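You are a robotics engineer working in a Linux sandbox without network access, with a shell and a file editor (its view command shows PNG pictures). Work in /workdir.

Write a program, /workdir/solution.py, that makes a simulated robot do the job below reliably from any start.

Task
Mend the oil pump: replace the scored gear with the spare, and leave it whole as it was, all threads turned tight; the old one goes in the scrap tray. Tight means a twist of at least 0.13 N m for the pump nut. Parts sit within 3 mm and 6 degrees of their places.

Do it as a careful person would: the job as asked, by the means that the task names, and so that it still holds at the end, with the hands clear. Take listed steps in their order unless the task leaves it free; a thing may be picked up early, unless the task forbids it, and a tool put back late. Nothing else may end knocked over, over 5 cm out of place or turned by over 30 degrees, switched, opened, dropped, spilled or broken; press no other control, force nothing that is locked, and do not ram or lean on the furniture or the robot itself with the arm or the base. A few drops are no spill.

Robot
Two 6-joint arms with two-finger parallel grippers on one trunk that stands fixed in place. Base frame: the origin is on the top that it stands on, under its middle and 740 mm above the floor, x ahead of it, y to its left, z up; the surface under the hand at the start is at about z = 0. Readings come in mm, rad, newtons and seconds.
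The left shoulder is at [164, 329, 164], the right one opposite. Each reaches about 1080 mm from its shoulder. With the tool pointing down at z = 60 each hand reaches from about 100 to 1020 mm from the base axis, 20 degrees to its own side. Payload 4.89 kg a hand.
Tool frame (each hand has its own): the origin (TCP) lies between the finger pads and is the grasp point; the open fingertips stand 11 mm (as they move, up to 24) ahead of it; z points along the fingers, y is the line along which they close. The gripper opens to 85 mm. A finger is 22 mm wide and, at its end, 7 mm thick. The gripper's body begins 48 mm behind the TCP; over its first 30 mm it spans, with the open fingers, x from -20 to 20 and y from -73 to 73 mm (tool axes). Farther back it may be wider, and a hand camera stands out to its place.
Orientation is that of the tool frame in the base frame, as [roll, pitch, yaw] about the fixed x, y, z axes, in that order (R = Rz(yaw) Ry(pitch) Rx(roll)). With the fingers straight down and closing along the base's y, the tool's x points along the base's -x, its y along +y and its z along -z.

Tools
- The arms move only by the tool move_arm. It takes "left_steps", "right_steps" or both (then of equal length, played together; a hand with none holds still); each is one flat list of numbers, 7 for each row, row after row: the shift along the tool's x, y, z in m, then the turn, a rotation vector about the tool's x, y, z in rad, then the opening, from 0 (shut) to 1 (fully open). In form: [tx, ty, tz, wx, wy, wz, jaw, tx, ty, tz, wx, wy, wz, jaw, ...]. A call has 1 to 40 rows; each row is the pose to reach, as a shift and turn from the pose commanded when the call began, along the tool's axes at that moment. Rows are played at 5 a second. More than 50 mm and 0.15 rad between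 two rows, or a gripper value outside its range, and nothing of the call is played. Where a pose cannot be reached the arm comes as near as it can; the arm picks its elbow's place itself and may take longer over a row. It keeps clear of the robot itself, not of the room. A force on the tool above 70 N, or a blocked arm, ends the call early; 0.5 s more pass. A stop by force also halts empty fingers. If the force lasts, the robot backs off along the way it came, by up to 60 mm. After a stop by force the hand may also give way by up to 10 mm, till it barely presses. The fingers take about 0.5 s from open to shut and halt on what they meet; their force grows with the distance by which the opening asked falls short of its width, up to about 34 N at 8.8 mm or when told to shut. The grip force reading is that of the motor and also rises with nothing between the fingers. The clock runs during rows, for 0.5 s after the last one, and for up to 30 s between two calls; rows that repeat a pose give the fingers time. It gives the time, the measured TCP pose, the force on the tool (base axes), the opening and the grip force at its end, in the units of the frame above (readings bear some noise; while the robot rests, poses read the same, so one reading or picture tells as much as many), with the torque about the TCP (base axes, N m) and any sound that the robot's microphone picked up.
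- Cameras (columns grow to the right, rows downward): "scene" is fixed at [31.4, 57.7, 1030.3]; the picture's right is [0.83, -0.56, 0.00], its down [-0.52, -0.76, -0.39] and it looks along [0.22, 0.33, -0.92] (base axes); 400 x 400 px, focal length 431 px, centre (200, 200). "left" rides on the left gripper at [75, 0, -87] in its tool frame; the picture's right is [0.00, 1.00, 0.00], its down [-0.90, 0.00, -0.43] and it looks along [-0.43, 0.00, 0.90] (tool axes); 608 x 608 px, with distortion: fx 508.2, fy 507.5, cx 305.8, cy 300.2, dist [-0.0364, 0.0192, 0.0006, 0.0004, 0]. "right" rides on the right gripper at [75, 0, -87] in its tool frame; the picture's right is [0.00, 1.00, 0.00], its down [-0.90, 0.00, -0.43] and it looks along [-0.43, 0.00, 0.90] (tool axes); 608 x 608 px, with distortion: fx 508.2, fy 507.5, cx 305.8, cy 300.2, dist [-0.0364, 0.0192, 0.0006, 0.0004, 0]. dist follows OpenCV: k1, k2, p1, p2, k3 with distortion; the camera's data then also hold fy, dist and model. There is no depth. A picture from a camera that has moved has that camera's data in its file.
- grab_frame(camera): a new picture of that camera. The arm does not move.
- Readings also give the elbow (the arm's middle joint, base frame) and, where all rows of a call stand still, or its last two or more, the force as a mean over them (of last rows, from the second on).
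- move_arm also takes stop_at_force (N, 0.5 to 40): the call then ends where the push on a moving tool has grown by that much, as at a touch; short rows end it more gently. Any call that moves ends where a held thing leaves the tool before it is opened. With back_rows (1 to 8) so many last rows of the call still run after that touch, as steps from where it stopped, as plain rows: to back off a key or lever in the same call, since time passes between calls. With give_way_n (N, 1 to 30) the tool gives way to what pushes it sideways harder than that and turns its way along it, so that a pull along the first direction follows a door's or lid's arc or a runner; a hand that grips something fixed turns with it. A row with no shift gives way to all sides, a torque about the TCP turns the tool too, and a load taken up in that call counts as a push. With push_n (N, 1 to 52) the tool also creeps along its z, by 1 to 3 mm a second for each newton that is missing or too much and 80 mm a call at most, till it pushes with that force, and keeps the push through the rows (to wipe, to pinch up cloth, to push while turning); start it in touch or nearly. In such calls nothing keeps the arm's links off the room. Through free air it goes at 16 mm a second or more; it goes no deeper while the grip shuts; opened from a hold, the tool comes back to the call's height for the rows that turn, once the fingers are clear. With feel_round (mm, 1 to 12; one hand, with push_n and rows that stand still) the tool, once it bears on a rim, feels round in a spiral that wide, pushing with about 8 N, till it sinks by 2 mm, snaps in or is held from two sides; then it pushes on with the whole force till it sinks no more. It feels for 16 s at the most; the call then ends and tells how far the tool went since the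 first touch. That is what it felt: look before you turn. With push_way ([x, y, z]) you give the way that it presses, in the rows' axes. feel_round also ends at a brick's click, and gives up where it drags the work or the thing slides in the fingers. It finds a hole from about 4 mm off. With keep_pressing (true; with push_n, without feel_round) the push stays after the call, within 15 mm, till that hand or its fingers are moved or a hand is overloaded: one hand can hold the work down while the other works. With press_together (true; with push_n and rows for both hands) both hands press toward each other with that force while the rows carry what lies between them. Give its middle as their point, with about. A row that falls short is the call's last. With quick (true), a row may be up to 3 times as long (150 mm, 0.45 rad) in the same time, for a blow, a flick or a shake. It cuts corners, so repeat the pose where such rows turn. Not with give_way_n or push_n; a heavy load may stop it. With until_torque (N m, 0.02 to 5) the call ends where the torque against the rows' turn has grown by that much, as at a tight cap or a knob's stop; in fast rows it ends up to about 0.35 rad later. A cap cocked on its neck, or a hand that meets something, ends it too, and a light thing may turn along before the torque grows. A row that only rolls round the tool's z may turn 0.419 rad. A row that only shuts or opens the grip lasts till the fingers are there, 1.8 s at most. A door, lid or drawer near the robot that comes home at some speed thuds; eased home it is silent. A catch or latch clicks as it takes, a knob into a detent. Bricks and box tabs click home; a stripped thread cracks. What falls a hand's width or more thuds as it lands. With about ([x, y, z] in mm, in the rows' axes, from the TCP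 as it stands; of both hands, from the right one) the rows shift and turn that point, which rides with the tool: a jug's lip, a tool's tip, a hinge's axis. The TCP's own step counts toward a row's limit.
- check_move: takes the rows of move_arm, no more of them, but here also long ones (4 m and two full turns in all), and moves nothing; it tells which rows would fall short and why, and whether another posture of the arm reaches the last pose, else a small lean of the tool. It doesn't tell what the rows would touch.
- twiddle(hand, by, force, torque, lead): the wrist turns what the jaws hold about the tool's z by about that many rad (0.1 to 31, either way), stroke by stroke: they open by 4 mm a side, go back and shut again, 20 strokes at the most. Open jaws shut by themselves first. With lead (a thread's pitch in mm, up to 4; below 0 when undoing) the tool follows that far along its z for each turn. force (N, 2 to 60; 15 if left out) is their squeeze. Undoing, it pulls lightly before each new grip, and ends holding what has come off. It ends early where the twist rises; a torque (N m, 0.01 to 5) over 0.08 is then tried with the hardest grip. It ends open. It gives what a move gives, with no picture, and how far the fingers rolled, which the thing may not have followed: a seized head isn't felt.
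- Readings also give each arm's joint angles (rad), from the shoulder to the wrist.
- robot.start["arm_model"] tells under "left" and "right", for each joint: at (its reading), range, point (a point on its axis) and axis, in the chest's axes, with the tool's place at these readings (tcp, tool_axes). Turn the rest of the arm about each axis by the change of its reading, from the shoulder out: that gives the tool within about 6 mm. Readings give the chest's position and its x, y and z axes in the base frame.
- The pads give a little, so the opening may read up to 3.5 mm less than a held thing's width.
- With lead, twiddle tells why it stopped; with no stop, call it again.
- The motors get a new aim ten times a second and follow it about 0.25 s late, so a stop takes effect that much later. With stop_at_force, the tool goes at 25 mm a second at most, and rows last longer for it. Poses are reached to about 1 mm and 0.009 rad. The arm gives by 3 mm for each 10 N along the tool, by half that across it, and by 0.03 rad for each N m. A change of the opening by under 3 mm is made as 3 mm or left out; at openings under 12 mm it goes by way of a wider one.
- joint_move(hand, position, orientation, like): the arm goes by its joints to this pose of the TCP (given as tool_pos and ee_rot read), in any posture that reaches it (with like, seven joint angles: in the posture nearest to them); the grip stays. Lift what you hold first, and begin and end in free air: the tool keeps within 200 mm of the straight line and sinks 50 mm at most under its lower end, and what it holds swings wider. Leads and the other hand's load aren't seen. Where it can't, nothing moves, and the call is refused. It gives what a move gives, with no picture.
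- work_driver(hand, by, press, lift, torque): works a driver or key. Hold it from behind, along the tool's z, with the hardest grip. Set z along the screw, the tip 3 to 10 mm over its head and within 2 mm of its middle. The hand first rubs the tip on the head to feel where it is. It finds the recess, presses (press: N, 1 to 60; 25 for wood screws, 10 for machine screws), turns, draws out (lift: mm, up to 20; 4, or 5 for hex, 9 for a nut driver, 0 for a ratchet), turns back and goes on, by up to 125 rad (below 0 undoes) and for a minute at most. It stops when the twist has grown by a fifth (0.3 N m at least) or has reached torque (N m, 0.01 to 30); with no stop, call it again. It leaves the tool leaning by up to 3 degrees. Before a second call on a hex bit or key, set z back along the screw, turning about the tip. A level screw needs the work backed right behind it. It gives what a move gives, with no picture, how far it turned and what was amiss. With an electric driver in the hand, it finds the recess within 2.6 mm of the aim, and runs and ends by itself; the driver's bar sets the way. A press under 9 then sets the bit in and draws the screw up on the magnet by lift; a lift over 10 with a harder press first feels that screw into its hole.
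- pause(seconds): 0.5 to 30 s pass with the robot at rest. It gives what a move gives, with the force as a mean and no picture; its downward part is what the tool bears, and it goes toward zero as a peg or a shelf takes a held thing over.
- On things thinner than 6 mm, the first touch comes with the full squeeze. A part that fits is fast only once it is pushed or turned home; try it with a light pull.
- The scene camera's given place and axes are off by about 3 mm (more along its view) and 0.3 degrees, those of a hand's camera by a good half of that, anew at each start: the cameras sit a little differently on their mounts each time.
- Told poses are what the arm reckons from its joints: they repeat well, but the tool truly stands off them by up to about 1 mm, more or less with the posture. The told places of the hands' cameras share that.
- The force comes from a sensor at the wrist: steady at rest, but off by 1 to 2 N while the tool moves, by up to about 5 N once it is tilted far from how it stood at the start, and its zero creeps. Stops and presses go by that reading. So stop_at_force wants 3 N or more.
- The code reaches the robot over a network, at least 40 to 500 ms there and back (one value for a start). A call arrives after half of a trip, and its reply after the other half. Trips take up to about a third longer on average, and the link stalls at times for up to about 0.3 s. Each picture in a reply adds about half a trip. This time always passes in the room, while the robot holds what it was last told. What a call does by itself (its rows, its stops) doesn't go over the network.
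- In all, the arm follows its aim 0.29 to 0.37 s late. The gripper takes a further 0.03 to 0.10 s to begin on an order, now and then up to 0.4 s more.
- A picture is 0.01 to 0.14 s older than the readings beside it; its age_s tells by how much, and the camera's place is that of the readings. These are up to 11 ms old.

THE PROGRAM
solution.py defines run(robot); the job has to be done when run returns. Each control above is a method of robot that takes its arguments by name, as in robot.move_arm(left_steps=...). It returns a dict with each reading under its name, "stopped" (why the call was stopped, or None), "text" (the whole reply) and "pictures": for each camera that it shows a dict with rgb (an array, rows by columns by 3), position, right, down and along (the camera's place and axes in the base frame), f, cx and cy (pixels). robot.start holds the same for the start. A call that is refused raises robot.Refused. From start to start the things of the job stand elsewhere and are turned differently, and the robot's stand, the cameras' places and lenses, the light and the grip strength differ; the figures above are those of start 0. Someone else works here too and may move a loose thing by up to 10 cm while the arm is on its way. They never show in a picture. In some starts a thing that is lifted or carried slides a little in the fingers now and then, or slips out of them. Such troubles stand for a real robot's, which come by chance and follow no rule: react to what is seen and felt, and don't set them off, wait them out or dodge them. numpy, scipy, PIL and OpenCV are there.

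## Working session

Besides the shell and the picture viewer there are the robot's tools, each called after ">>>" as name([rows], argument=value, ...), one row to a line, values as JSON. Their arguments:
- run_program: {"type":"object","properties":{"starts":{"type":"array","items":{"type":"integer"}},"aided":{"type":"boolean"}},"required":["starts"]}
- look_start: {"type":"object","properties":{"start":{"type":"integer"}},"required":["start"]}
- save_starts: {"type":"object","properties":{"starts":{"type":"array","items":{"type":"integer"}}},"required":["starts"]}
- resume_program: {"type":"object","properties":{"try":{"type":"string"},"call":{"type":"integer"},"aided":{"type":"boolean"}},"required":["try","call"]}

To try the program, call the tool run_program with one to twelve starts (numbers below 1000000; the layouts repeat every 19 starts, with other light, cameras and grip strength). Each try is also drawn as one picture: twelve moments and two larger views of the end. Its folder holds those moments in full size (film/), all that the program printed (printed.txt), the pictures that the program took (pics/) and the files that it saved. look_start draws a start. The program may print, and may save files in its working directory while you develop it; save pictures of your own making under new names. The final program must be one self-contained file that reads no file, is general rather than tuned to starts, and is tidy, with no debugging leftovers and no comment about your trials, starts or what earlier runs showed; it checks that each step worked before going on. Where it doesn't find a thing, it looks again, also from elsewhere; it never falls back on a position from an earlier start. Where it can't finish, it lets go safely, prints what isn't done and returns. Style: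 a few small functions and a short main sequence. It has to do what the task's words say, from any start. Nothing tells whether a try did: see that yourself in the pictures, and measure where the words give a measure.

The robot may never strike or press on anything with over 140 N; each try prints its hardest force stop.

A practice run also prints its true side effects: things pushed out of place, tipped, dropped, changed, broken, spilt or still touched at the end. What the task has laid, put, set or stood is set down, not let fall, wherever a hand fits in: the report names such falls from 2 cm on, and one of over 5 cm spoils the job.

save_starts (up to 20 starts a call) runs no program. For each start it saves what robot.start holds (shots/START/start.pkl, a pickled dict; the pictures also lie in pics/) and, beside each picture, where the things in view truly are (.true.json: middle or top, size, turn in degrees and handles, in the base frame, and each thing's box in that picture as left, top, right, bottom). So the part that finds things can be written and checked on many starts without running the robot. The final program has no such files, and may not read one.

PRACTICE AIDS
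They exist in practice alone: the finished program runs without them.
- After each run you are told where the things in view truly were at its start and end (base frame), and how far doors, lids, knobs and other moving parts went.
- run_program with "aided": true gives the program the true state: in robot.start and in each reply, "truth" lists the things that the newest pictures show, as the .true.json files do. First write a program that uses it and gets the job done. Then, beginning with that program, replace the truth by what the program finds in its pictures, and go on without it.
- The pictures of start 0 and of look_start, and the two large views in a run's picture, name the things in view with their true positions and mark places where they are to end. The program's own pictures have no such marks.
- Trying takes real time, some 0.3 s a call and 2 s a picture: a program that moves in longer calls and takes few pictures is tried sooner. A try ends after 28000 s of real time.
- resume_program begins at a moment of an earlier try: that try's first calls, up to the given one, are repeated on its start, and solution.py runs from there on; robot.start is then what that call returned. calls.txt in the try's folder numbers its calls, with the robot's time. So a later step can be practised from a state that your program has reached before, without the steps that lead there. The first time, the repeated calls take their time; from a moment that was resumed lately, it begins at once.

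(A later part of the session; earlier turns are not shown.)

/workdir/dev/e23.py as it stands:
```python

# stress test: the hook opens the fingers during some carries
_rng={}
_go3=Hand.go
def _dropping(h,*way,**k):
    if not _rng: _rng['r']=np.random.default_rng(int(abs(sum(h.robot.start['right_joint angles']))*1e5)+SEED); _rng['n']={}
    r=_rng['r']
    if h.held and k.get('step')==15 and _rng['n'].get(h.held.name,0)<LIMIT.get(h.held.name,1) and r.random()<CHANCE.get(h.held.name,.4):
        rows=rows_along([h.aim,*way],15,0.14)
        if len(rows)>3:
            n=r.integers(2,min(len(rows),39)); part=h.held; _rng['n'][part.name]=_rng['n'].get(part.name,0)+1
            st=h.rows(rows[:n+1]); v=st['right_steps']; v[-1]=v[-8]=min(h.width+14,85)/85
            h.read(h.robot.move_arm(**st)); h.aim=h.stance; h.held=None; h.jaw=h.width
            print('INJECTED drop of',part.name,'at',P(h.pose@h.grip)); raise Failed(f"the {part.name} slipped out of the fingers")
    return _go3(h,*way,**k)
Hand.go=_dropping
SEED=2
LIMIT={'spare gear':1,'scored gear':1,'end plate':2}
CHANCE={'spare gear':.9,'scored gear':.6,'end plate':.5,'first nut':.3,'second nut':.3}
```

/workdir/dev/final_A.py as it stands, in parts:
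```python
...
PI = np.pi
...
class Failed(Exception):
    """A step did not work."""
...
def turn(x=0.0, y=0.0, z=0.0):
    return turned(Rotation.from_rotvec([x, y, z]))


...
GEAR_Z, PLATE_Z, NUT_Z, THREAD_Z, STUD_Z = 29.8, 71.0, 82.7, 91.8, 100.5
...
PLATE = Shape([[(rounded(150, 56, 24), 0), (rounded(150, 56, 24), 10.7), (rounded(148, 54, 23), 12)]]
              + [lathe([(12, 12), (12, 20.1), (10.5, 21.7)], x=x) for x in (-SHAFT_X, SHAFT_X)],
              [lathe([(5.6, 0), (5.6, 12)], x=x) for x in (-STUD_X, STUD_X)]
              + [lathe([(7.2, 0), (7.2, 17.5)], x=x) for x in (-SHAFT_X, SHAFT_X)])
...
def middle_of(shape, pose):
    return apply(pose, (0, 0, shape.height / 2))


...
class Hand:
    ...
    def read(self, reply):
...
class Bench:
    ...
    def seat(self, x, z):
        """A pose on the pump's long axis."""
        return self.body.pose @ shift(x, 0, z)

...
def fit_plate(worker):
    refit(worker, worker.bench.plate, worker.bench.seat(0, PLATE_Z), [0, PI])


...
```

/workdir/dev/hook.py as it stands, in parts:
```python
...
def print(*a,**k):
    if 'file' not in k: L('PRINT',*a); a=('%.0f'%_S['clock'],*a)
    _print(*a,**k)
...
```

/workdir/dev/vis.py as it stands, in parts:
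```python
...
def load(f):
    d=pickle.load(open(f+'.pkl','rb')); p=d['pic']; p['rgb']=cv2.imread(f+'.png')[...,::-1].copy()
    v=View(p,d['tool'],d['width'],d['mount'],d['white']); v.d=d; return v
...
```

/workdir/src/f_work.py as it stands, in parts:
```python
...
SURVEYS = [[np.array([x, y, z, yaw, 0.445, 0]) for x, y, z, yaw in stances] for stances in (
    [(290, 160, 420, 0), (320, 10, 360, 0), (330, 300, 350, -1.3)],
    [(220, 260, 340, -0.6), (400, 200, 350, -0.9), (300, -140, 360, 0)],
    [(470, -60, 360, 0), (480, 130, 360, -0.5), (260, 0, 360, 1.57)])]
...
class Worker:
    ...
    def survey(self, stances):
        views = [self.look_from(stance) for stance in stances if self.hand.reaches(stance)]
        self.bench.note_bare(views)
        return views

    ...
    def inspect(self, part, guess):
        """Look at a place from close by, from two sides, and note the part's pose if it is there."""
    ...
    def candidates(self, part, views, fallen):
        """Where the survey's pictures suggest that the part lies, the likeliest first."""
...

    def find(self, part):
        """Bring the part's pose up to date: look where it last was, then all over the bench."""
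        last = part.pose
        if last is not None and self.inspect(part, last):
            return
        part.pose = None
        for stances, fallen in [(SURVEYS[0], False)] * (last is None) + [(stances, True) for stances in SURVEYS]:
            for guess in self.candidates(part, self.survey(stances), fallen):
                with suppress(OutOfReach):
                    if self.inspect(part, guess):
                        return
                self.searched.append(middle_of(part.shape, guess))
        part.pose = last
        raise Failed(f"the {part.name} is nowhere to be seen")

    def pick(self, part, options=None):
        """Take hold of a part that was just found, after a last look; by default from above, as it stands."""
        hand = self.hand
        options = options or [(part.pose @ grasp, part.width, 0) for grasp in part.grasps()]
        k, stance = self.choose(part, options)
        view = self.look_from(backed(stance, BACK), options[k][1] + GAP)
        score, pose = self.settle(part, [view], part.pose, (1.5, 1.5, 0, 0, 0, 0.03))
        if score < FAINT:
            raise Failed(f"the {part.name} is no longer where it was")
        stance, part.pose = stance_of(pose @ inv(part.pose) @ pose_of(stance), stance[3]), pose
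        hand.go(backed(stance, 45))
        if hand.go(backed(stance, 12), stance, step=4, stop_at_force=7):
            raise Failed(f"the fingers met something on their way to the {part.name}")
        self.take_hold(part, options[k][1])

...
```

>>> run_program(starts=[43,44,45,46,47,48,49,50,51,52])

```text
start 43: the program ran to its end; ended at 874 s after 474 calls; force stops 0; side effects: none; picture: runs/038_start43/film.png
truly, at the start (base frame, mm): spare middle [352.0, 226.0, 29.0], turned 123.0 degrees; pump end plate middle [250.0, 105.0, 81.0], turned -90.0 degrees; pump nut middle [250.0, 165.0, 90.0], turned -90.0 degrees; pump nut middle [250.0, 45.0, 90.0], turned -90.0 degrees; leaflet middle [525.0, 211.0, 133.0], turned -97.0 degrees; starter motor middle [850.0, -60.0, 182.0], turned -100.0 degrees
truly, at the end (base frame, mm): pump end plate middle [250.0, 105.0, 81.0], turned 90.0 degrees; pump nut middle [250.0, 165.0, 90.0], turned -162.0 degrees; pump nut middle [250.0, 45.0, 90.0], turned -160.0 degrees; scored gear middle [285.0, 350.0, 33.0], turned -101.0 degrees; scrap tray top [290.0, 365.0, 4.0], turned -90.0 degrees; gear block middle [160.0, 305.0, 12.0], turned -90.0 degrees; scrap tray middle [290.0, 365.0, 13.0], turned -90.0 degrees; leaflet middle [525.0, 211.0, 133.0], turned -97.0 degrees; outlet holder middle [155.0, -140.0, 40.0], turned -90.0 degrees
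Trouble: the end plate slipped out of the fingers
The pump is mended.

start 44: the program ran to its end; ended at 833 s after 437 calls; force stops 0; side effects: none; picture: runs/038_start44/film.png
truly, at the start (base frame, mm): spare middle [268.0, 39.0, 29.0], turned 157.0 degrees; pump end plate middle [350.0, 55.0, 81.0], turned -90.0 degrees; pump nut middle [350.0, 115.0, 90.0], turned -90.0 degrees; pump nut middle [350.0, -5.0, 90.0], turned -90.0 degrees; scrap tray top [390.0, 315.0, 4.0], turned -90.0 degrees; leaflet middle [606.0, 158.0, 133.0], turned -96.0 degrees; shop rag middle [958.0, 379.0, 154.0], its own corners [[955.0, 274.0, 143.0], [944.0, 377.0, 141.0], [985.0, 495.0, 141.0], [922.0, 369.0, 141.0]], 42% lying open; leaflet middle [589.0, -375.0, 133.0], turned -90.0 degrees; starter motor middle [949.0, -111.0, 182.0], turned -100.0 degrees; scrap tray middle [390.0, 315.0, 13.0], turned -90.0 degrees; outlet holder middle [255.0, -190.0, 40.0], turned -90.0 degrees; water pump middle [957.0, 159.0, 179.0], turned -70.0 degrees
truly, at the end (base frame, mm): pump end plate middle [350.0, 55.0, 81.0], turned -90.0 degrees; pump nut middle [350.0, 115.0, 90.0], turned -131.0 degrees; pump nut middle [350.0, -5.0, 90.0], turned -162.0 degrees; scored gear middle [384.0, 301.0, 33.0], turned -80.0 degrees; scrap tray top [390.0, 315.0, 4.0], turned -90.0 degrees; outlet holder middle [255.0, -190.0, 40.0], turned -90.0 degrees; leaflet middle [606.0, 158.0, 133.0], turned -96.0 degrees; outlet holder middle [255.0, -265.0, 40.0], turned -90.0 degrees; gear block middle [260.0, 255.0, 12.0], turned -90.0 degrees; scrap tray middle [390.0, 315.0, 13.0], turned -90.0 degrees
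The pump is mended.

start 45: the program ran to its end; ended at 1016 s after 505 calls; force stops 0; side effects: none; picture: runs/038_start45/film.png
truly, at the start (base frame, mm): spare middle [415.0, 153.0, 29.0], turned -76.0 degrees; pump end plate middle [350.0, 55.0, 81.0], turned -90.0 degrees; pump nut middle [350.0, 115.0, 90.0], turned -90.0 degrees; pump nut middle [350.0, -5.0, 90.0], turned -90.0 degrees; shop rag middle [958.0, 379.0, 154.0], its own corners [[955.0, 274.0, 143.0], [944.0, 377.0, 141.0], [985.0, 495.0, 141.0], [922.0, 369.0, 141.0]], 42% lying open; leaflet middle [606.0, 144.0, 133.0], turned -80.0 degrees; outlet holder middle [255.0, -190.0, 40.0], turned -90.0 degrees; scrap tray middle [390.0, 315.0, 13.0], turned -90.0 degrees; outlet holder middle [255.0, -265.0, 40.0], turned -90.0 degrees
truly, at the end (base frame, mm): pump end plate middle [350.0, 55.0, 81.0], turned -90.0 degrees; pump nut middle [350.0, 115.0, 90.0], turned -160.0 degrees; pump nut middle [350.0, -5.0, 90.0], turned -161.0 degrees; scored gear middle [383.0, 300.0, 33.0], turned -80.0 degrees; scrap tray top [390.0, 315.0, 4.0], turned -90.0 degrees; outlet holder middle [255.0, -190.0, 40.0], turned -90.0 degrees; leaflet middle [606.0, 144.0, 133.0], turned -80.0 degrees; gear block middle [260.0, 255.0, 12.0], turned -90.0 degrees; scrap tray middle [390.0, 315.0, 13.0], turned -90.0 degrees
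Trouble: the fingers missed the spare gear
The pump is mended.

start 46: the program ran to its end; ended at 812 s after 453 calls; force stops 0; side effects: none; picture: runs/038_start46/film.png
truly, at the start (base frame, mm): spare middle [179.0, 200.0, 29.0], turned -160.0 degrees; pump end plate middle [350.0, 55.0, 81.0], turned -90.0 degrees; pump nut middle [350.0, 115.0, 90.0], turned -90.0 degrees; pump nut middle [350.0, -5.0, 90.0], turned -90.0 degrees; scrap tray top [390.0, 315.0, 4.0], turned -90.0 degrees; leaflet middle [606.0, 109.0, 133.0], turned -99.0 degrees; scrap tray middle [390.0, 315.0, 13.0], turned -90.0 degrees; leaflet middle [589.0, -375.0, 133.0], turned -90.0 degrees; starter motor middle [949.0, -111.0, 182.0], turned -100.0 degrees
truly, at the end (base frame, mm): pump end plate middle [350.0, 55.0, 81.0], turned -90.0 degrees; pump nut middle [350.0, 115.0, 90.0], turned -130.0 degrees; pump nut middle [350.0, -5.0, 90.0], turned -161.0 degrees; scored gear middle [384.0, 301.0, 33.0], turned -77.0 degrees; scrap tray top [390.0, 315.0, 4.0], turned -90.0 degrees; gear block middle [260.0, 255.0, 12.0], turned -90.0 degrees; leaflet middle [606.0, 109.0, 133.0], turned -99.0 degrees; scrap tray middle [390.0, 315.0, 13.0], turned -90.0 degrees; outlet holder middle [255.0, -190.0, 40.0], turned -90.0 degrees
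The pump is mended.

start 47: the program ran to its end; ended at 829 s after 445 calls; force stops 0; side effects: none; picture: runs/038_start47/film.png
truly, at the start (base frame, mm): spare middle [192.0, -3.0, 29.0], turned -157.0 degrees; pump end plate middle [300.0, 105.0, 81.0], turned -90.0 degrees; pump nut middle [300.0, 165.0, 90.0], turned -90.0 degrees; scrap tray top [173.0, 123.0, 4.0], turned -69.0 degrees; leaflet middle [539.0, -325.0, 133.0], turned -90.0 degrees; leaflet middle [509.0, 243.0, 133.0], turned -82.0 degrees; starter motor middle [900.0, -60.0, 182.0], turned -100.0 degrees; alternator middle [872.0, -325.0, 197.0], turned 110.0 degrees; outlet holder middle [205.0, -140.0, 40.0], turned -90.0 degrees
truly, at the end (base frame, mm): pump end plate middle [300.0, 105.0, 81.0], turned -90.0 degrees; pump nut middle [300.0, 165.0, 90.0], turned -159.0 degrees; pump nut middle [300.0, 45.0, 90.0], turned -159.0 degrees; scored gear middle [171.0, 109.0, 33.0], turned -97.0 degrees; scrap tray top [173.0, 123.0, 4.0], turned -69.0 degrees; leaflet middle [509.0, 243.0, 133.0], turned -82.0 degrees; scrap tray middle [173.0, 123.0, 13.0], turned -69.0 degrees; gear block middle [210.0, 305.0, 12.0], turned -90.0 degrees; outlet holder middle [205.0, -140.0, 40.0], turned -90.0 degrees
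The pump is mended.

start 48: the program ran to its end; ended at 804 s after 434 calls; force stops 0; side effects: none; picture: runs/038_start48/film.png
truly, at the start (base frame, mm): spare middle [288.0, 206.0, 29.0], turned -86.0 degrees; pump end plate middle [350.0, 155.0, 81.0], turned -90.0 degrees; pump nut middle [350.0, 215.0, 90.0], turned -90.0 degrees; pump nut middle [350.0, 95.0, 90.0], turned -90.0 degrees; scrap tray top [390.0, 415.0, 4.0], turned -90.0 degrees; leaflet middle [568.0, 264.0, 133.0], turned -88.0 degrees; leaflet middle [589.0, -275.0, 133.0], turned -90.0 degrees; scrap tray middle [390.0, 415.0, 13.0], turned -90.0 degrees; outlet holder middle [255.0, -90.0, 40.0], turned -90.0 degrees
truly, at the end (base frame, mm): pump end plate middle [350.0, 155.0, 81.0], turned -90.0 degrees; pump nut middle [350.0, 215.0, 90.0], turned -158.0 degrees; pump nut middle [350.0, 95.0, 90.0], turned -160.0 degrees; scored gear middle [385.0, 400.0, 33.0], turned -77.0 degrees; scrap tray top [390.0, 415.0, 4.0], turned -90.0 degrees; outlet holder middle [255.0, -90.0, 40.0], turned -90.0 degrees; leaflet middle [568.0, 264.0, 133.0], turned -88.0 degrees; gear block middle [260.0, 355.0, 12.0], turned -90.0 degrees; scrap tray middle [390.0, 415.0, 13.0], turned -90.0 degrees
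The pump is mended.

start 49: the program ran to its end; ended at 802 s after 442 calls; force stops 0; side effects: none; picture: runs/038_start49/film.png
truly, at the start (base frame, mm): spare middle [82.0, 223.0, 29.0], turned 34.0 degrees; pump end plate middle [300.0, 55.0, 81.0], turned -90.0 degrees; pump nut middle [300.0, 115.0, 90.0], turned -90.0 degrees; pump nut middle [300.0, -5.0, 90.0], turned -90.0 degrees; scrap tray top [340.0, 315.0, 4.0], turned -90.0 degrees; leaflet middle [577.0, 148.0, 133.0], turned -83.0 degrees; starter motor middle [899.0, -111.0, 182.0], turned -100.0 degrees; water pump middle [907.0, 159.0, 179.0], turned -70.0 degrees; shop rag middle [908.0, 379.0, 154.0], its own corners [[905.0, 274.0, 143.0], [894.0, 377.0, 141.0], [935.0, 495.0, 141.0], [872.0, 369.0, 141.0]], 42% lying open; leaflet middle [539.0, -375.0, 133.0], turned -90.0 degrees
truly, at the end (base frame, mm): pump end plate middle [300.0, 55.0, 81.0], turned -90.0 degrees; pump nut middle [300.0, 115.0, 90.0], turned -159.0 degrees; pump nut middle [300.0, -5.0, 90.0], turned -164.0 degrees; scored gear middle [336.0, 302.0, 33.0], turned -77.0 degrees; scrap tray top [340.0, 315.0, 4.0], turned -90.0 degrees; outlet holder middle [205.0, -190.0, 40.0], turned -90.0 degrees; leaflet middle [577.0, 148.0, 133.0], turned -83.0 degrees; gear block middle [210.0, 255.0, 12.0], turned -90.0 degrees; scrap tray middle [340.0, 315.0, 13.0], turned -90.0 degrees
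The pump is mended.

start 50: the program ran to its end; ended at 1000 s after 558 calls; force stops 0; side effects: none; picture: runs/038_start50/film.png
truly, at the start (base frame, mm): spare middle [323.0, 139.0, 29.0], turned -55.0 degrees; pump end plate middle [250.0, 55.0, 81.0], turned -90.0 degrees; pump nut middle [250.0, 115.0, 90.0], turned -90.0 degrees; pump nut middle [250.0, -5.0, 90.0], turned -90.0 degrees; scrap tray top [290.0, 315.0, 4.0], turned -90.0 degrees; leaflet middle [515.0, 111.0, 133.0], turned -100.0 degrees; starter motor middle [849.0, -111.0, 182.0], turned -100.0 degrees; scrap tray middle [290.0, 315.0, 13.0], turned -90.0 degrees; leaflet middle [489.0, -375.0, 133.0], turned -90.0 degrees; water pump middle [857.0, 159.0, 179.0], turned -70.0 degrees
truly, at the end (base frame, mm): pump end plate middle [250.0, 55.0, 81.0], turned -90.0 degrees; pump nut middle [250.0, 115.0, 90.0], turned -134.0 degrees; pump nut middle [250.0, -5.0, 90.0], turned -103.0 degrees; scored gear middle [286.0, 300.0, 33.0], turned -102.0 degrees; scrap tray top [290.0, 315.0, 4.0], turned -90.0 degrees; gear block middle [160.0, 255.0, 12.0], turned -90.0 degrees; leaflet middle [515.0, 111.0, 133.0], turned -100.0 degrees; scrap tray middle [290.0, 315.0, 13.0], turned -90.0 degrees; outlet holder middle [155.0, -190.0, 40.0], turned -90.0 degrees
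Trouble: the first nut slipped out of the fingers
Trouble: the fingers missed the first nut
Trouble: the first nut does not go into its seat
The pump is mended.

start 51: the program ran to its end; ended at 872 s after 469 calls; force stops 0; side effects: none; picture: runs/038_start51/film.png
truly, at the start (base frame, mm): spare middle [228.0, 112.0, 29.0], turned 82.0 degrees; pump end plate middle [350.0, 55.0, 81.0], turned -90.0 degrees; pump nut middle [350.0, 115.0, 90.0], turned -90.0 degrees; pump nut middle [350.0, -5.0, 90.0], turned -90.0 degrees; scrap tray top [390.0, 315.0, 4.0], turned -90.0 degrees; leaflet middle [592.0, 178.0, 133.0], turned -87.0 degrees; shop rag middle [958.0, 379.0, 154.0], its own corners [[955.0, 274.0, 143.0], [944.0, 377.0, 141.0], [985.0, 495.0, 141.0], [922.0, 369.0, 141.0]], 42% lying open; starter motor middle [949.0, -111.0, 182.0], turned -100.0 degrees; scrap tray middle [390.0, 315.0, 13.0], turned -90.0 degrees; leaflet middle [589.0, -375.0, 133.0], turned -90.0 degrees
truly, at the end (base frame, mm): pump end plate middle [350.0, 55.0, 81.0], turned -90.0 degrees; pump nut middle [350.0, 115.0, 90.0], turned -130.0 degrees; pump nut middle [350.0, -5.0, 90.0], turned -160.0 degrees; scored gear middle [384.0, 301.0, 33.0], turned -79.0 degrees; scrap tray top [390.0, 315.0, 4.0], turned -90.0 degrees; gear block middle [260.0, 255.0, 12.0], turned -90.0 degrees; leaflet middle [592.0, 178.0, 133.0], turned -87.0 degrees; scrap tray middle [390.0, 315.0, 13.0], turned -90.0 degrees; outlet holder middle [255.0, -190.0, 40.0], turned -90.0 degrees
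Trouble: the first nut slipped out of the fingers
Trouble: the first nut slipped out of the fingers
The pump is mended.

start 52: the program ran to its end; ended at 768 s after 437 calls; force stops 0; side effects: none; picture: runs/038_start52/film.png
truly, at the start (base frame, mm): spare middle [128.0, 153.0, 29.0], turned -25.0 degrees; pump end plate middle [350.0, 55.0, 81.0], turned -90.0 degrees; pump nut middle [350.0, -5.0, 90.0], turned -90.0 degrees; scrap tray top [390.0, 315.0, 4.0], turned -90.0 degrees; leaflet middle [621.0, 123.0, 133.0], turned -82.0 degrees; leaflet middle [589.0, -375.0, 133.0], turned -90.0 degrees; scrap tray middle [390.0, 315.0, 13.0], turned -90.0 degrees; outlet holder middle [255.0, -190.0, 40.0], turned -90.0 degrees; starter motor middle [949.0, -111.0, 182.0], turned -100.0 degrees; outlet holder middle [255.0, -265.0, 40.0], turned -90.0 degrees; shop rag middle [958.0, 379.0, 154.0], its own corners [[955.0, 274.0, 143.0], [944.0, 377.0, 141.0], [985.0, 495.0, 141.0], [922.0, 369.0, 141.0]], 42% lying open
truly, at the end (base frame, mm): pump end plate middle [349.0, 55.0, 81.0], turned -90.0 degrees; pump nut middle [350.0, 115.0, 90.0], turned -130.0 degrees; pump nut middle [350.0, -5.0, 90.0], turned -162.0 degrees; scored gear middle [383.0, 301.0, 33.0], turned -80.0 degrees; scrap tray top [390.0, 315.0, 4.0], turned -90.0 degrees; outlet holder middle [255.0, -190.0, 40.0], turned -90.0 degrees; leaflet middle [621.0, 123.0, 133.0], turned -82.0 degrees; outlet holder middle [255.0, -265.0, 40.0], turned -90.0 degrees; gear block middle [260.0, 255.0, 12.0], turned -90.0 degrees; scrap tray middle [390.0, 315.0, 13.0], turned -90.0 degrees
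The pump is mended.
```

View /workdir/runs/038_start43/film.png

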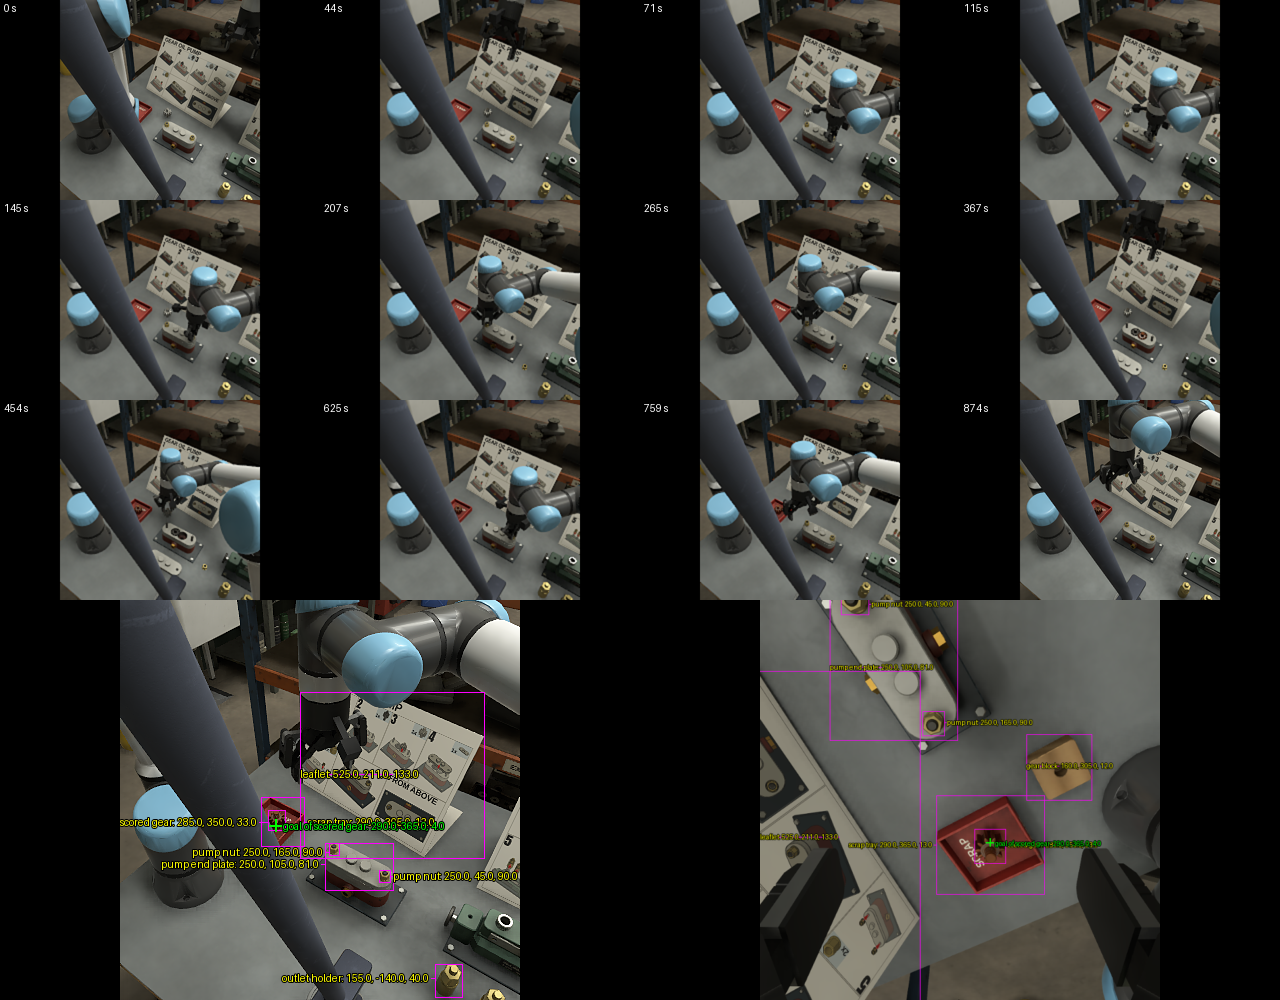

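```bash
cd /workdir; cmp solution.py dev/final_A.py && echo same; ls runs | tail -12 | tr '\n' ' '; echo; ls runs/038_start43 runs/038_start43/film; ls runs/038_start43/pics | wc -l; sed -n 195,215p runs/038_start43/calls.txt | cut -c1-200; python3 - <<'EOF'
import json,glob
f=sorted(glob.glob('/workdir/shots/*/pics/*scene*.true.json')+glob.glob('/workdir/shots/*/*scene*.true.json'))[0]
d=json.load(open(f))
for t in (d if isinstance(d,list) else d.get('things',d)):
    if any(k in str(t)[:60] for k in ('plate','spare','pump nut','goal')): print(t)
EOF
```

```text
same
037_start4 037_start9 038_start43 038_start44 038_start45 038_start46 038_start47 038_start48 038_start49 038_start50 038_start51 038_start52 
runs/038_start43:
calls.txt
film
film.png
pics
printed.txt
solution.py

runs/038_start43/film:
00_0s.png
01_44s.png
02_71s.png
03_115s.png
04_145s.png
05_207s.png
06_265s.png
07_367s.png
08_454s.png
09_625s.png
10_759s.png
11_874s.png
160
195 345.0 s check_move
196 347.6 s move_arm
197 351.1 s move_arm
198 353.5 s move_arm
199 355.8 s move_arm
200 357.2 s move_arm
201 358.5 s move_arm
202 359.6 s move_arm
203 361.8 s move_arm
204 362.0 s grab_frame
205 362.2 s check_move
206 366.5 s move_arm
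207 366.7 s grab_frame
208 366.9 s check_move
209 369.0 s move_arm
210 369.2 s grab_frame
211 369.4 s check_move
212 372.7 s move_arm
213 372.9 s grab_frame
214 374.6 s check_move
215 379.3 s move_arm
{'name': 'pump end plate', 'centre': [300.0, 105.0, 81.0], 'size': [150.0, 56.0, 22.0], 'yaw': -90.0, 'tilt': 0, 'foot_top_z': [71.0, 92.0], 'box': [259, 261, 314, 325]}
{'name': 'pump nut', 'centre': [300.0, 165.0, 90.0], 'size': [21.0, 21.0, 15.0], 'yaw': -90.0, 'tilt': 0, 'foot_top_z': [83.0, 98.0], 'box': [265, 264, 274, 274]}
{'name': 'pump nut', 'centre': [300.0, 45.0, 90.0], 'size': [21.0, 21.0, 15.0], 'yaw': -90.0, 'tilt': 0, 'foot_top_z': [83.0, 98.0], 'box': [299, 309, 310, 320]}
```

```bash
cd /workdir && ls runs/038_start45/pics | head -4; python3 - <<'EOF'
import glob,json,cv2,numpy as np,re
def sheet(run,ks,out):
    fs=sorted(glob.glob(f'/workdir/runs/{run}/pics/*right*.png'))
    ims=[]
    for k in ks:
        im=cv2.resize(cv2.imread(fs[k]),(300,300),interpolation=cv2.INTER_AREA); cv2.putText(im,fs[k].split('/')[-1][:12],(4,16),0,.5,(0,255,255),1); ims.append(im)
    while len(ims)%4: ims.append(ims[0]*0)
    cv2.imwrite(out,np.vstack([np.hstack(ims[i:i+4]) for i in range(0,len(ims),4)]))
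for run in ('038_start45','038_start50'):
    fs=sorted(glob.glob(f'/workdir/runs/{run}/pics/*right*.json'))
    ts=[l.split()[1] for l in open(f'/workdir/runs/{run}/calls.txt') if 'grab' in l]
    print(run,len(fs),len(ts))
    print(' '.join('%d:%s(%d,%d,%d)'%(k,t[:-2],*json.load(open(f))['position']) for k,(f,t) in enumerate(zip(fs[len(fs)-len(ts):],ts)) if k>(30 if '45' in run else 6)))
EOF
```

```text
000_left.json
000_left.png
000_right.json
000_right.png
038_start45 86 85
31:432(323,249,207) 32:435(351,-2,237) 33:440(262,161,531) 34:443(289,11,470) 35:447(321,328,463) 36:454(364,94,207) 37:456(339,138,207) 38:460(364,99,210) 39:470(352,-4,237) 40:473(399,75,207) 41:475(355,102,207) 42:507(259,159,531) 43:510(289,9,471) 44:514(323,330,461) 45:549(385,17,207) 46:551(360,61,207) 47:558(361,63,171) 48:579(385,140,207) 49:581(360,183,207) 50:603(383,227,187) 51:630(86,168,207) 52:632(42,194,207) 53:658(58,185,210) 54:664(60,184,155) 55:673(340,-34,244) 56:689(333,-39,229) 57:691(290,-12,230) 58:694(206,-21,248) 59:696(163,2,248) 60:699(224,-20,164) 61:706(224,-19,108) 62:711(350,-19,224) 63:726(333,-22,319) 64:728(290,3,319) 65:731(228,97,207) 66:733(186,123,207) 67:736(207,111,171) 68:742(206,111,115) 69:748(312,51,231) 70:759(334,38,259) 71:761(291,64,259) 72:764(311,50,262) 73:875(333,37,252) 74:877(290,64,252) 75:880(253,-167,206) 76:882(210,-141,207) 77:885(231,-153,170) 78:891(230,-152,116) 79:897(313,-69,231) 80:909(333,-81,260) 81:911(290,-56,258) 82:914(314,-69,264) 83:1011(297,-63,251) 84:1013(272,-18,251)
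038_start50 95 94
7:46(259,159,532) 8:50(194,-64,249) 9:52(170,-20,251) 10:56(211,-71,253) 11:194(257,157,532) 12:198(196,55,250) 13:200(170,99,250) 14:203(211,49,254) 15:341(257,162,532) 16:345(195,-5,319) 17:347(170,38,319) 18:351(249,-21,234) 19:375(248,-20,238) 20:380(259,160,531) 21:383(289,9,471) 22:387(319,328,462) 23:394(233,256,252) 24:396(210,299,253) 25:400(196,-20,229) 26:403(170,22,229) 27:407(224,-34,241) 28:432(271,235,253) 29:434(229,261,252) 30:437(266,222,208) 31:439(224,246,207) 32:442(247,-6,237) 33:447(259,160,530) 34:450(289,9,471) 35:454(320,328,461) 36:462(268,79,208) 37:464(243,123,207) 38:468(271,82,211) 39:474(269,83,156) 40:481(217,-30,259) 41:497(222,-33,241) 42:507(211,-29,247) 43:522(232,-41,230) 44:524(187,-14,230) 45:527(121,11,249) 46:529(77,36,248) 47:532(136,14,163) 48:539(136,13,109) 49:545(247,-21,225) 50:560(231,-23,319) 51:562(188,2,319) 52:565(156,-168,207) 53:567(113,-142,208) 54:571(176,-167,171) 55:577(173,-166,116) 56:584(197,-168,207) 57:586(146,-166,207) 58:590(108,-129,171) 59:601(120,-149,207) 60:603(94,-105,207) 61:607(258,158,532) 62:610(288,9,470) 63:614(321,328,461) 64:622(50,-202,207) 65:624(25,-159,208) 66:629(39,-108,171) 67:635(38,-107,115) 68:642(181,-43,230) 69:651(184,-42,234) 70:660(185,-44,234) 71:670(184,-43,232) 72:679(187,-42,233) 73:702(278,-138,208) 74:704(253,-93,208) 75:707(266,-120,171) 76:713(265,-120,116) 77:719(173,-6,231) 78:728(173,-5,233) 79:741(196,-64,258) 80:743(171,-21,259) 81:746(174,-5,264) 82:857(231,-82,252) 83:859(188,-56,251) 84:862(253,132,207) 85:864(209,157,207) 86:868(205,170,171) 87:874(204,171,116) 88:880(182,76,231) 89:892(195,55,259) 90:894(170,99,260) 91:896(183,76,263) 92:995(195,56,251) 93:998(171,99,250)
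```

```bash
cd /workdir && cat > dev/pics.py <<'EOF'
# usage: pics.py run k k k ...   sheet of the run's k-th hand pictures
import glob,sys,cv2,numpy as np
run=sys.argv[1]; fs=sorted(glob.glob(f'/workdir/runs/{run}/pics/*right*.png'))[1:]
ims=[]
for k in map(int,sys.argv[3:]):
    im=cv2.resize(cv2.imread(fs[k]),(330,330),interpolation=cv2.INTER_AREA); cv2.putText(im,str(k),(4,16),0,.6,(0,255,255),2); ims.append(im)
while len(ims)%4: ims.append(ims[0]*0)
cv2.imwrite(sys.argv[2],np.vstack([np.hstack(ims[i:i+4]) for i in range(0,len(ims),4)]))
EOF
python3 dev/pics.py 038_start45 /tmp/a.png 37 38 39 40 43 45 48 50; python3 dev/pics.py 038_start50 /tmp/b.png 55 56 58 59 66 67 68 69 70 72 73 75; awk '$2>=455 && $2<=476' runs/038_start45/calls.txt | tr '\n' ';'
```

```text
260 456.6 s move_arm;261 456.8 s grab_frame;262 457.6 s check_move;263 459.9 s move_arm;264 460.2 s grab_frame;265 461.5 s move_arm;266 464.7 s move_arm;267 466.2 s move_arm;268 467.7 s move_arm;269 470.6 s move_arm;270 470.8 s grab_frame;271 471.6 s check_move;272 473.7 s move_arm;273 473.9 s grab_frame;274 475.7 s move_arm;275 475.9 s grab_frame;
```

View /tmp/a.png

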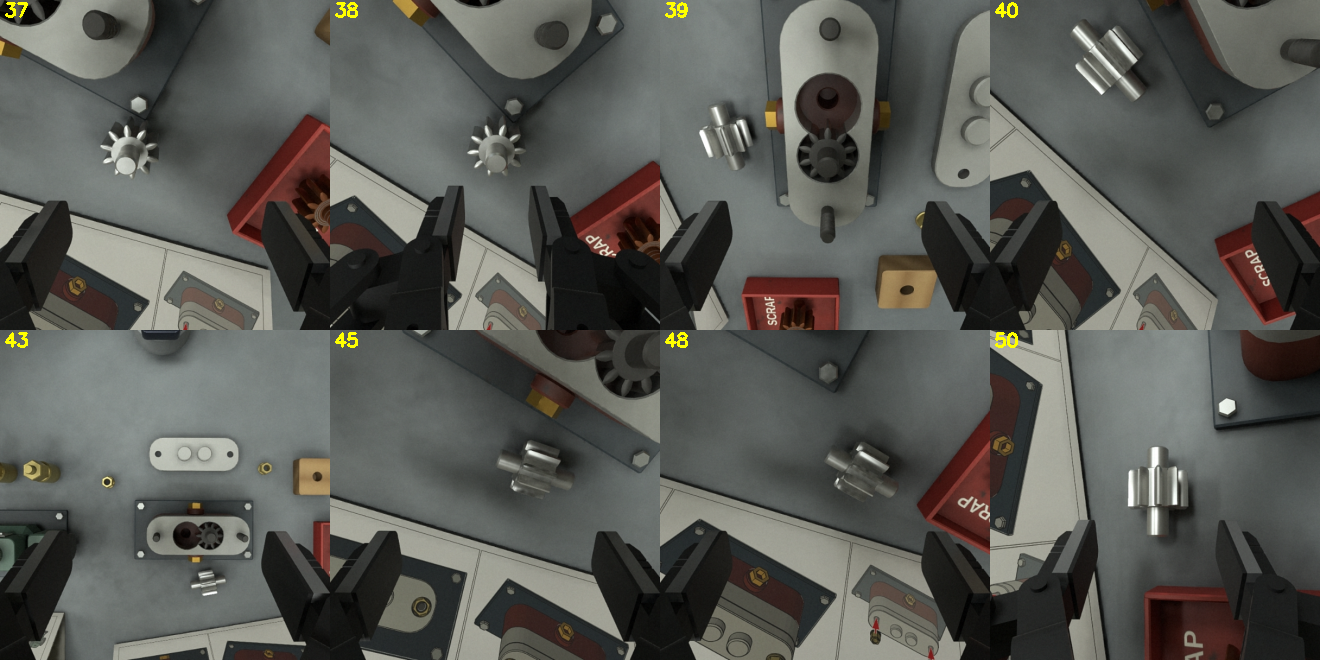

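View /tmp/b.png

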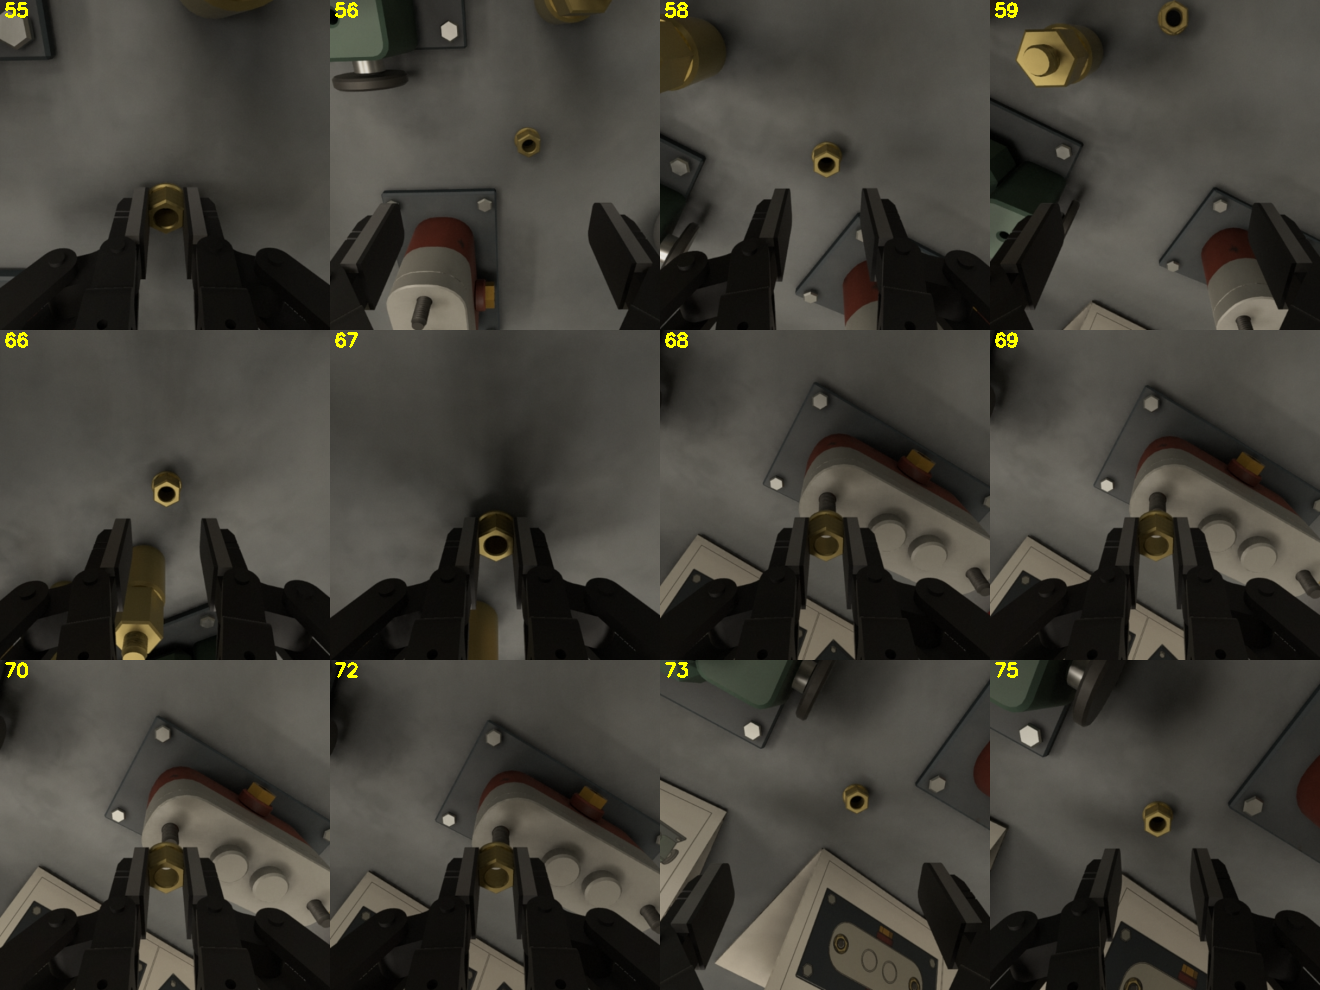

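```bash
cd /workdir && cmp solution.py dev/final_A.py && python3 - <<'EOF'
def sub(path, old, new, count=1):
    s=open(path).read()
    assert s.count(old)==count, (path, old, s.count(old))
    open(path,'w').write(s.replace(old,new))
s=open('src/f_work.py').read()
a=s.index('    def find(self, part):'); b=s.index('    def pick(self')
s=s[:a]+'''    def hunt(self, part):
        """Look for a part all over the bench, round after round."""
        last, part.pose = part.pose, None
        for stances, fallen in [(SURVEYS[0], False)] * (last is None) + [(stances, True) for stances in SURVEYS]:
            for guess in self.candidates(part, self.survey(stances), fallen):
                with suppress(OutOfReach):
                    if self.inspect(part, guess):
                        return
                self.searched.append(middle_of(part.shape, guess))
        part.pose = last
        raise Failed(f"the {part.name} is nowhere to be seen")

    def find(self, part):
        """Bring the part's pose up to date: look where it last was, then elsewhere."""
        last = part.pose
        if last is None or not self.inspect(part, last):
            self.hunt(part)
        if part.shape is PLATE and last is not None and part.pose[:3, 0] @ last[:3, 0] < 0:
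            part.pose = part.pose @ turn(z=PI)  # its ends look alike: take it to have turned the least

'''+s[b:]
open('src/f_work.py','w').write(s)
sub('src/g_steps.py','worker.bench.seat(0, PLATE_Z), [0, PI])','worker.bench.seat(0, PLATE_Z), [0])')
EOF
cat > dev/e24.py <<'EOF'
LIMIT={'spare gear':0,'scored gear':0,'end plate':2,'first nut':0,'second nut':0}
CHANCE={'end plate':.7}
SEED=5
EOF
dev/build.sh dev/e23.py dev/e24.py; awk 'length>120{print FILENAME": "FNR}' src/*.py
```

```text
1506 solution.py
```

>>> run_program(starts=[43,4,12,9], aided=true)

```text
start 43: the program ran to its end; ended at 1030 s after 517 calls; force stops 0; side effects: none; picture: runs/039_start43/film.png
truly, at the start (base frame, mm): spare middle [352.0, 226.0, 29.0], turned 123.0 degrees; pump end plate middle [250.0, 105.0, 81.0], turned -90.0 degrees; pump nut middle [250.0, 165.0, 90.0], turned -90.0 degrees; pump nut middle [250.0, 45.0, 90.0], turned -90.0 degrees; leaflet middle [525.0, 211.0, 133.0], turned -97.0 degrees; starter motor middle [850.0, -60.0, 182.0], turned -100.0 degrees
truly, at the end (base frame, mm): pump end plate middle [250.0, 105.0, 81.0], turned -90.0 degrees; pump nut middle [250.0, 165.0, 90.0], turned -162.0 degrees; pump nut middle [250.0, 45.0, 90.0], turned -160.0 degrees; scored gear middle [285.0, 350.0, 33.0], turned -101.0 degrees; scrap tray top [290.0, 365.0, 4.0], turned -90.0 degrees; gear block middle [160.0, 305.0, 12.0], turned -90.0 degrees; scrap tray middle [290.0, 365.0, 13.0], turned -90.0 degrees; leaflet middle [525.0, 211.0, 133.0], turned -97.0 degrees; outlet holder middle [155.0, -140.0, 40.0], turned -90.0 degrees
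357 INJECTED drop of end plate at (204.9 103.6 115.3|89.8 0.0)
357 Trouble: the end plate slipped out of the fingers
648 INJECTED drop of end plate at (249.4 104.0 115.9|90.0 0.4)
648 Trouble: the end plate slipped out of the fingers
1030 The pump is mended.

start 4: the program ran to its end; ended at 928 s after 514 calls; force stops 1, the hardest at 88 N; side effects: none; picture: runs/039_start4/film.png
truly, at the start (base frame, mm): spare middle [155.0, 32.0, 29.0], turned 165.0 degrees; pump end plate middle [300.0, 105.0, 81.0], turned -90.0 degrees; pump nut middle [300.0, 165.0, 90.0], turned -90.0 degrees; pump nut middle [300.0, 45.0, 90.0], turned -90.0 degrees; scrap tray top [340.0, 365.0, 4.0], turned -90.0 degrees; leaflet middle [563.0, 161.0, 133.0], turned -92.0 degrees; scrap tray middle [340.0, 365.0, 13.0], turned -90.0 degrees
truly, at the end (base frame, mm): pump end plate middle [300.0, 104.0, 81.0], turned -90.0 degrees; pump nut middle [300.0, 165.0, 90.0], turned -131.0 degrees; pump nut middle [300.0, 45.0, 90.0], turned -39.0 degrees; scored gear middle [336.0, 353.0, 33.0], turned -74.0 degrees; scrap tray top [340.0, 365.0, 4.0], turned -90.0 degrees; gear block middle [210.0, 305.0, 12.0], turned -90.0 degrees; leaflet middle [563.0, 161.0, 133.0], turned -92.0 degrees; scrap tray middle [340.0, 365.0, 13.0], turned -90.0 degrees; outlet holder middle [205.0, -140.0, 40.0], turned -90.0 degrees
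168 Trouble: the first nut slipped out of the fingers
252 Trouble: the fingers met something on their way to the first nut
268 Trouble: the arm was stopped in row 10 (right hand): the force on the tool passed its limit at 88 N (the readings are from after the stop); the commanded pose is now the measured one
928 The pump is mended.

start 12: the program ran to its end; ended at 1065 s after 492 calls; force stops 0; side effects: none; picture: runs/039_start12/film.png
truly, at the start (base frame, mm): spare middle [323.0, 139.0, 29.0], turned -55.0 degrees; pump end plate middle [250.0, 55.0, 81.0], turned -90.0 degrees; pump nut middle [250.0, 115.0, 90.0], turned -90.0 degrees; pump nut middle [250.0, -5.0, 90.0], turned -90.0 degrees; scrap tray top [290.0, 315.0, 4.0], turned -90.0 degrees; leaflet middle [515.0, 111.0, 133.0], turned -100.0 degrees; starter motor middle [849.0, -111.0, 182.0], turned -100.0 degrees; scrap tray middle [290.0, 315.0, 13.0], turned -90.0 degrees; water pump middle [857.0, 159.0, 179.0], turned -70.0 degrees; shop rag middle [858.0, 379.0, 154.0], its own corners [[855.0, 274.0, 143.0], [844.0, 377.0, 141.0], [885.0, 495.0, 141.0], [822.0, 369.0, 141.0]], 42% lying open; leaflet middle [489.0, -375.0, 133.0], turned -90.0 degrees
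truly, at the end (base frame, mm): pump end plate middle [250.0, 56.0, 81.0], turned -90.0 degrees; pump nut middle [250.0, 115.0, 90.0], turned -133.0 degrees; pump nut middle [250.0, -5.0, 90.0], turned -164.0 degrees; scored gear middle [287.0, 302.0, 33.0], turned -103.0 degrees; scrap tray top [290.0, 315.0, 4.0], turned -90.0 degrees; outlet holder middle [155.0, -190.0, 40.0], turned -90.0 degrees; leaflet middle [515.0, 111.0, 133.0], turned -100.0 degrees; outlet holder middle [155.0, -265.0, 40.0], turned -90.0 degrees; gear block middle [160.0, 255.0, 12.0], turned -90.0 degrees; scrap tray middle [290.0, 315.0, 13.0], turned -90.0 degrees
387 INJECTED drop of end plate at (191.5 66.1 115.5|-89.9 0.1)
387 Trouble: the end plate slipped out of the fingers
640 INJECTED drop of end plate at (78.7 141.2 14.9|-89.9 0.2)
640 Trouble: the end plate slipped out of the fingers
1065 The pump is mended.

start 9: the program ran to its end; ended at 1877 s after 647 calls; force stops 0; side effects: none; picture: runs/039_start9/film.png
truly, at the start (base frame, mm): spare middle [192.0, -3.0, 29.0], turned -157.0 degrees; pump end plate middle [300.0, 105.0, 81.0], turned -90.0 degrees; pump nut middle [300.0, 165.0, 90.0], turned -90.0 degrees; pump nut middle [300.0, 45.0, 90.0], turned -90.0 degrees; scrap tray top [173.0, 123.0, 4.0], turned -69.0 degrees; shop rag middle [908.0, 429.0, 154.0], its own corners [[905.0, 324.0, 143.0], [894.0, 427.0, 141.0], [935.0, 545.0, 141.0], [872.0, 419.0, 141.0]], 42% lying open; leaflet middle [509.0, 243.0, 133.0], turned -82.0 degrees; leaflet middle [539.0, -325.0, 133.0], turned -90.0 degrees; outlet holder middle [205.0, -140.0, 40.0], turned -90.0 degrees
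truly, at the end (base frame, mm): drive gear middle [300.0, 121.0, 52.0], turned -90.0 degrees; spare middle [192.0, -3.0, 29.0], turned -157.0 degrees; pump end plate middle [284.0, 225.0, 59.0], turned -83.0 degrees; pump nut middle [186.0, -79.0, 8.0], turned -121.0 degrees; scored gear middle [300.0, 89.0, 59.0], turned -72.0 degrees; starter motor middle [899.0, -61.0, 182.0], turned -100.0 degrees; water pump middle [907.0, 209.0, 179.0], turned -70.0 degrees; leaflet middle [539.0, -325.0, 133.0], turned -90.0 degrees
364 INJECTED drop of end plate at (297.6 243.6 115.7|89.9 0.0)
364 Trouble: the end plate slipped out of the fingers
750 Trouble: the end plate is nowhere to be seen
1094 Trouble: the end plate is nowhere to be seen
1396 Trouble: the arm was stopped in row 15 (right hand): the arm was blocked (hand on something outside); the commanded pose is now the measured one
1593 Trouble: the arm was stopped in row 16 (right hand): the arm was blocked; the commanded pose is now the measured one
1684 Trouble: the end plate is nowhere to be seen
1774 Trouble: the end plate is nowhere to be seen
1874 Trouble: the arm was stopped in row 15 (right hand): the arm was blocked (hand on something outside); the commanded pose is now the measured one
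1877 Not done: take off the end plate; tell which gear is scored; put the scored gear in the scrap tray; fit the spare gear; put the end plate back; tighten the first nut; tighten the second nut
```

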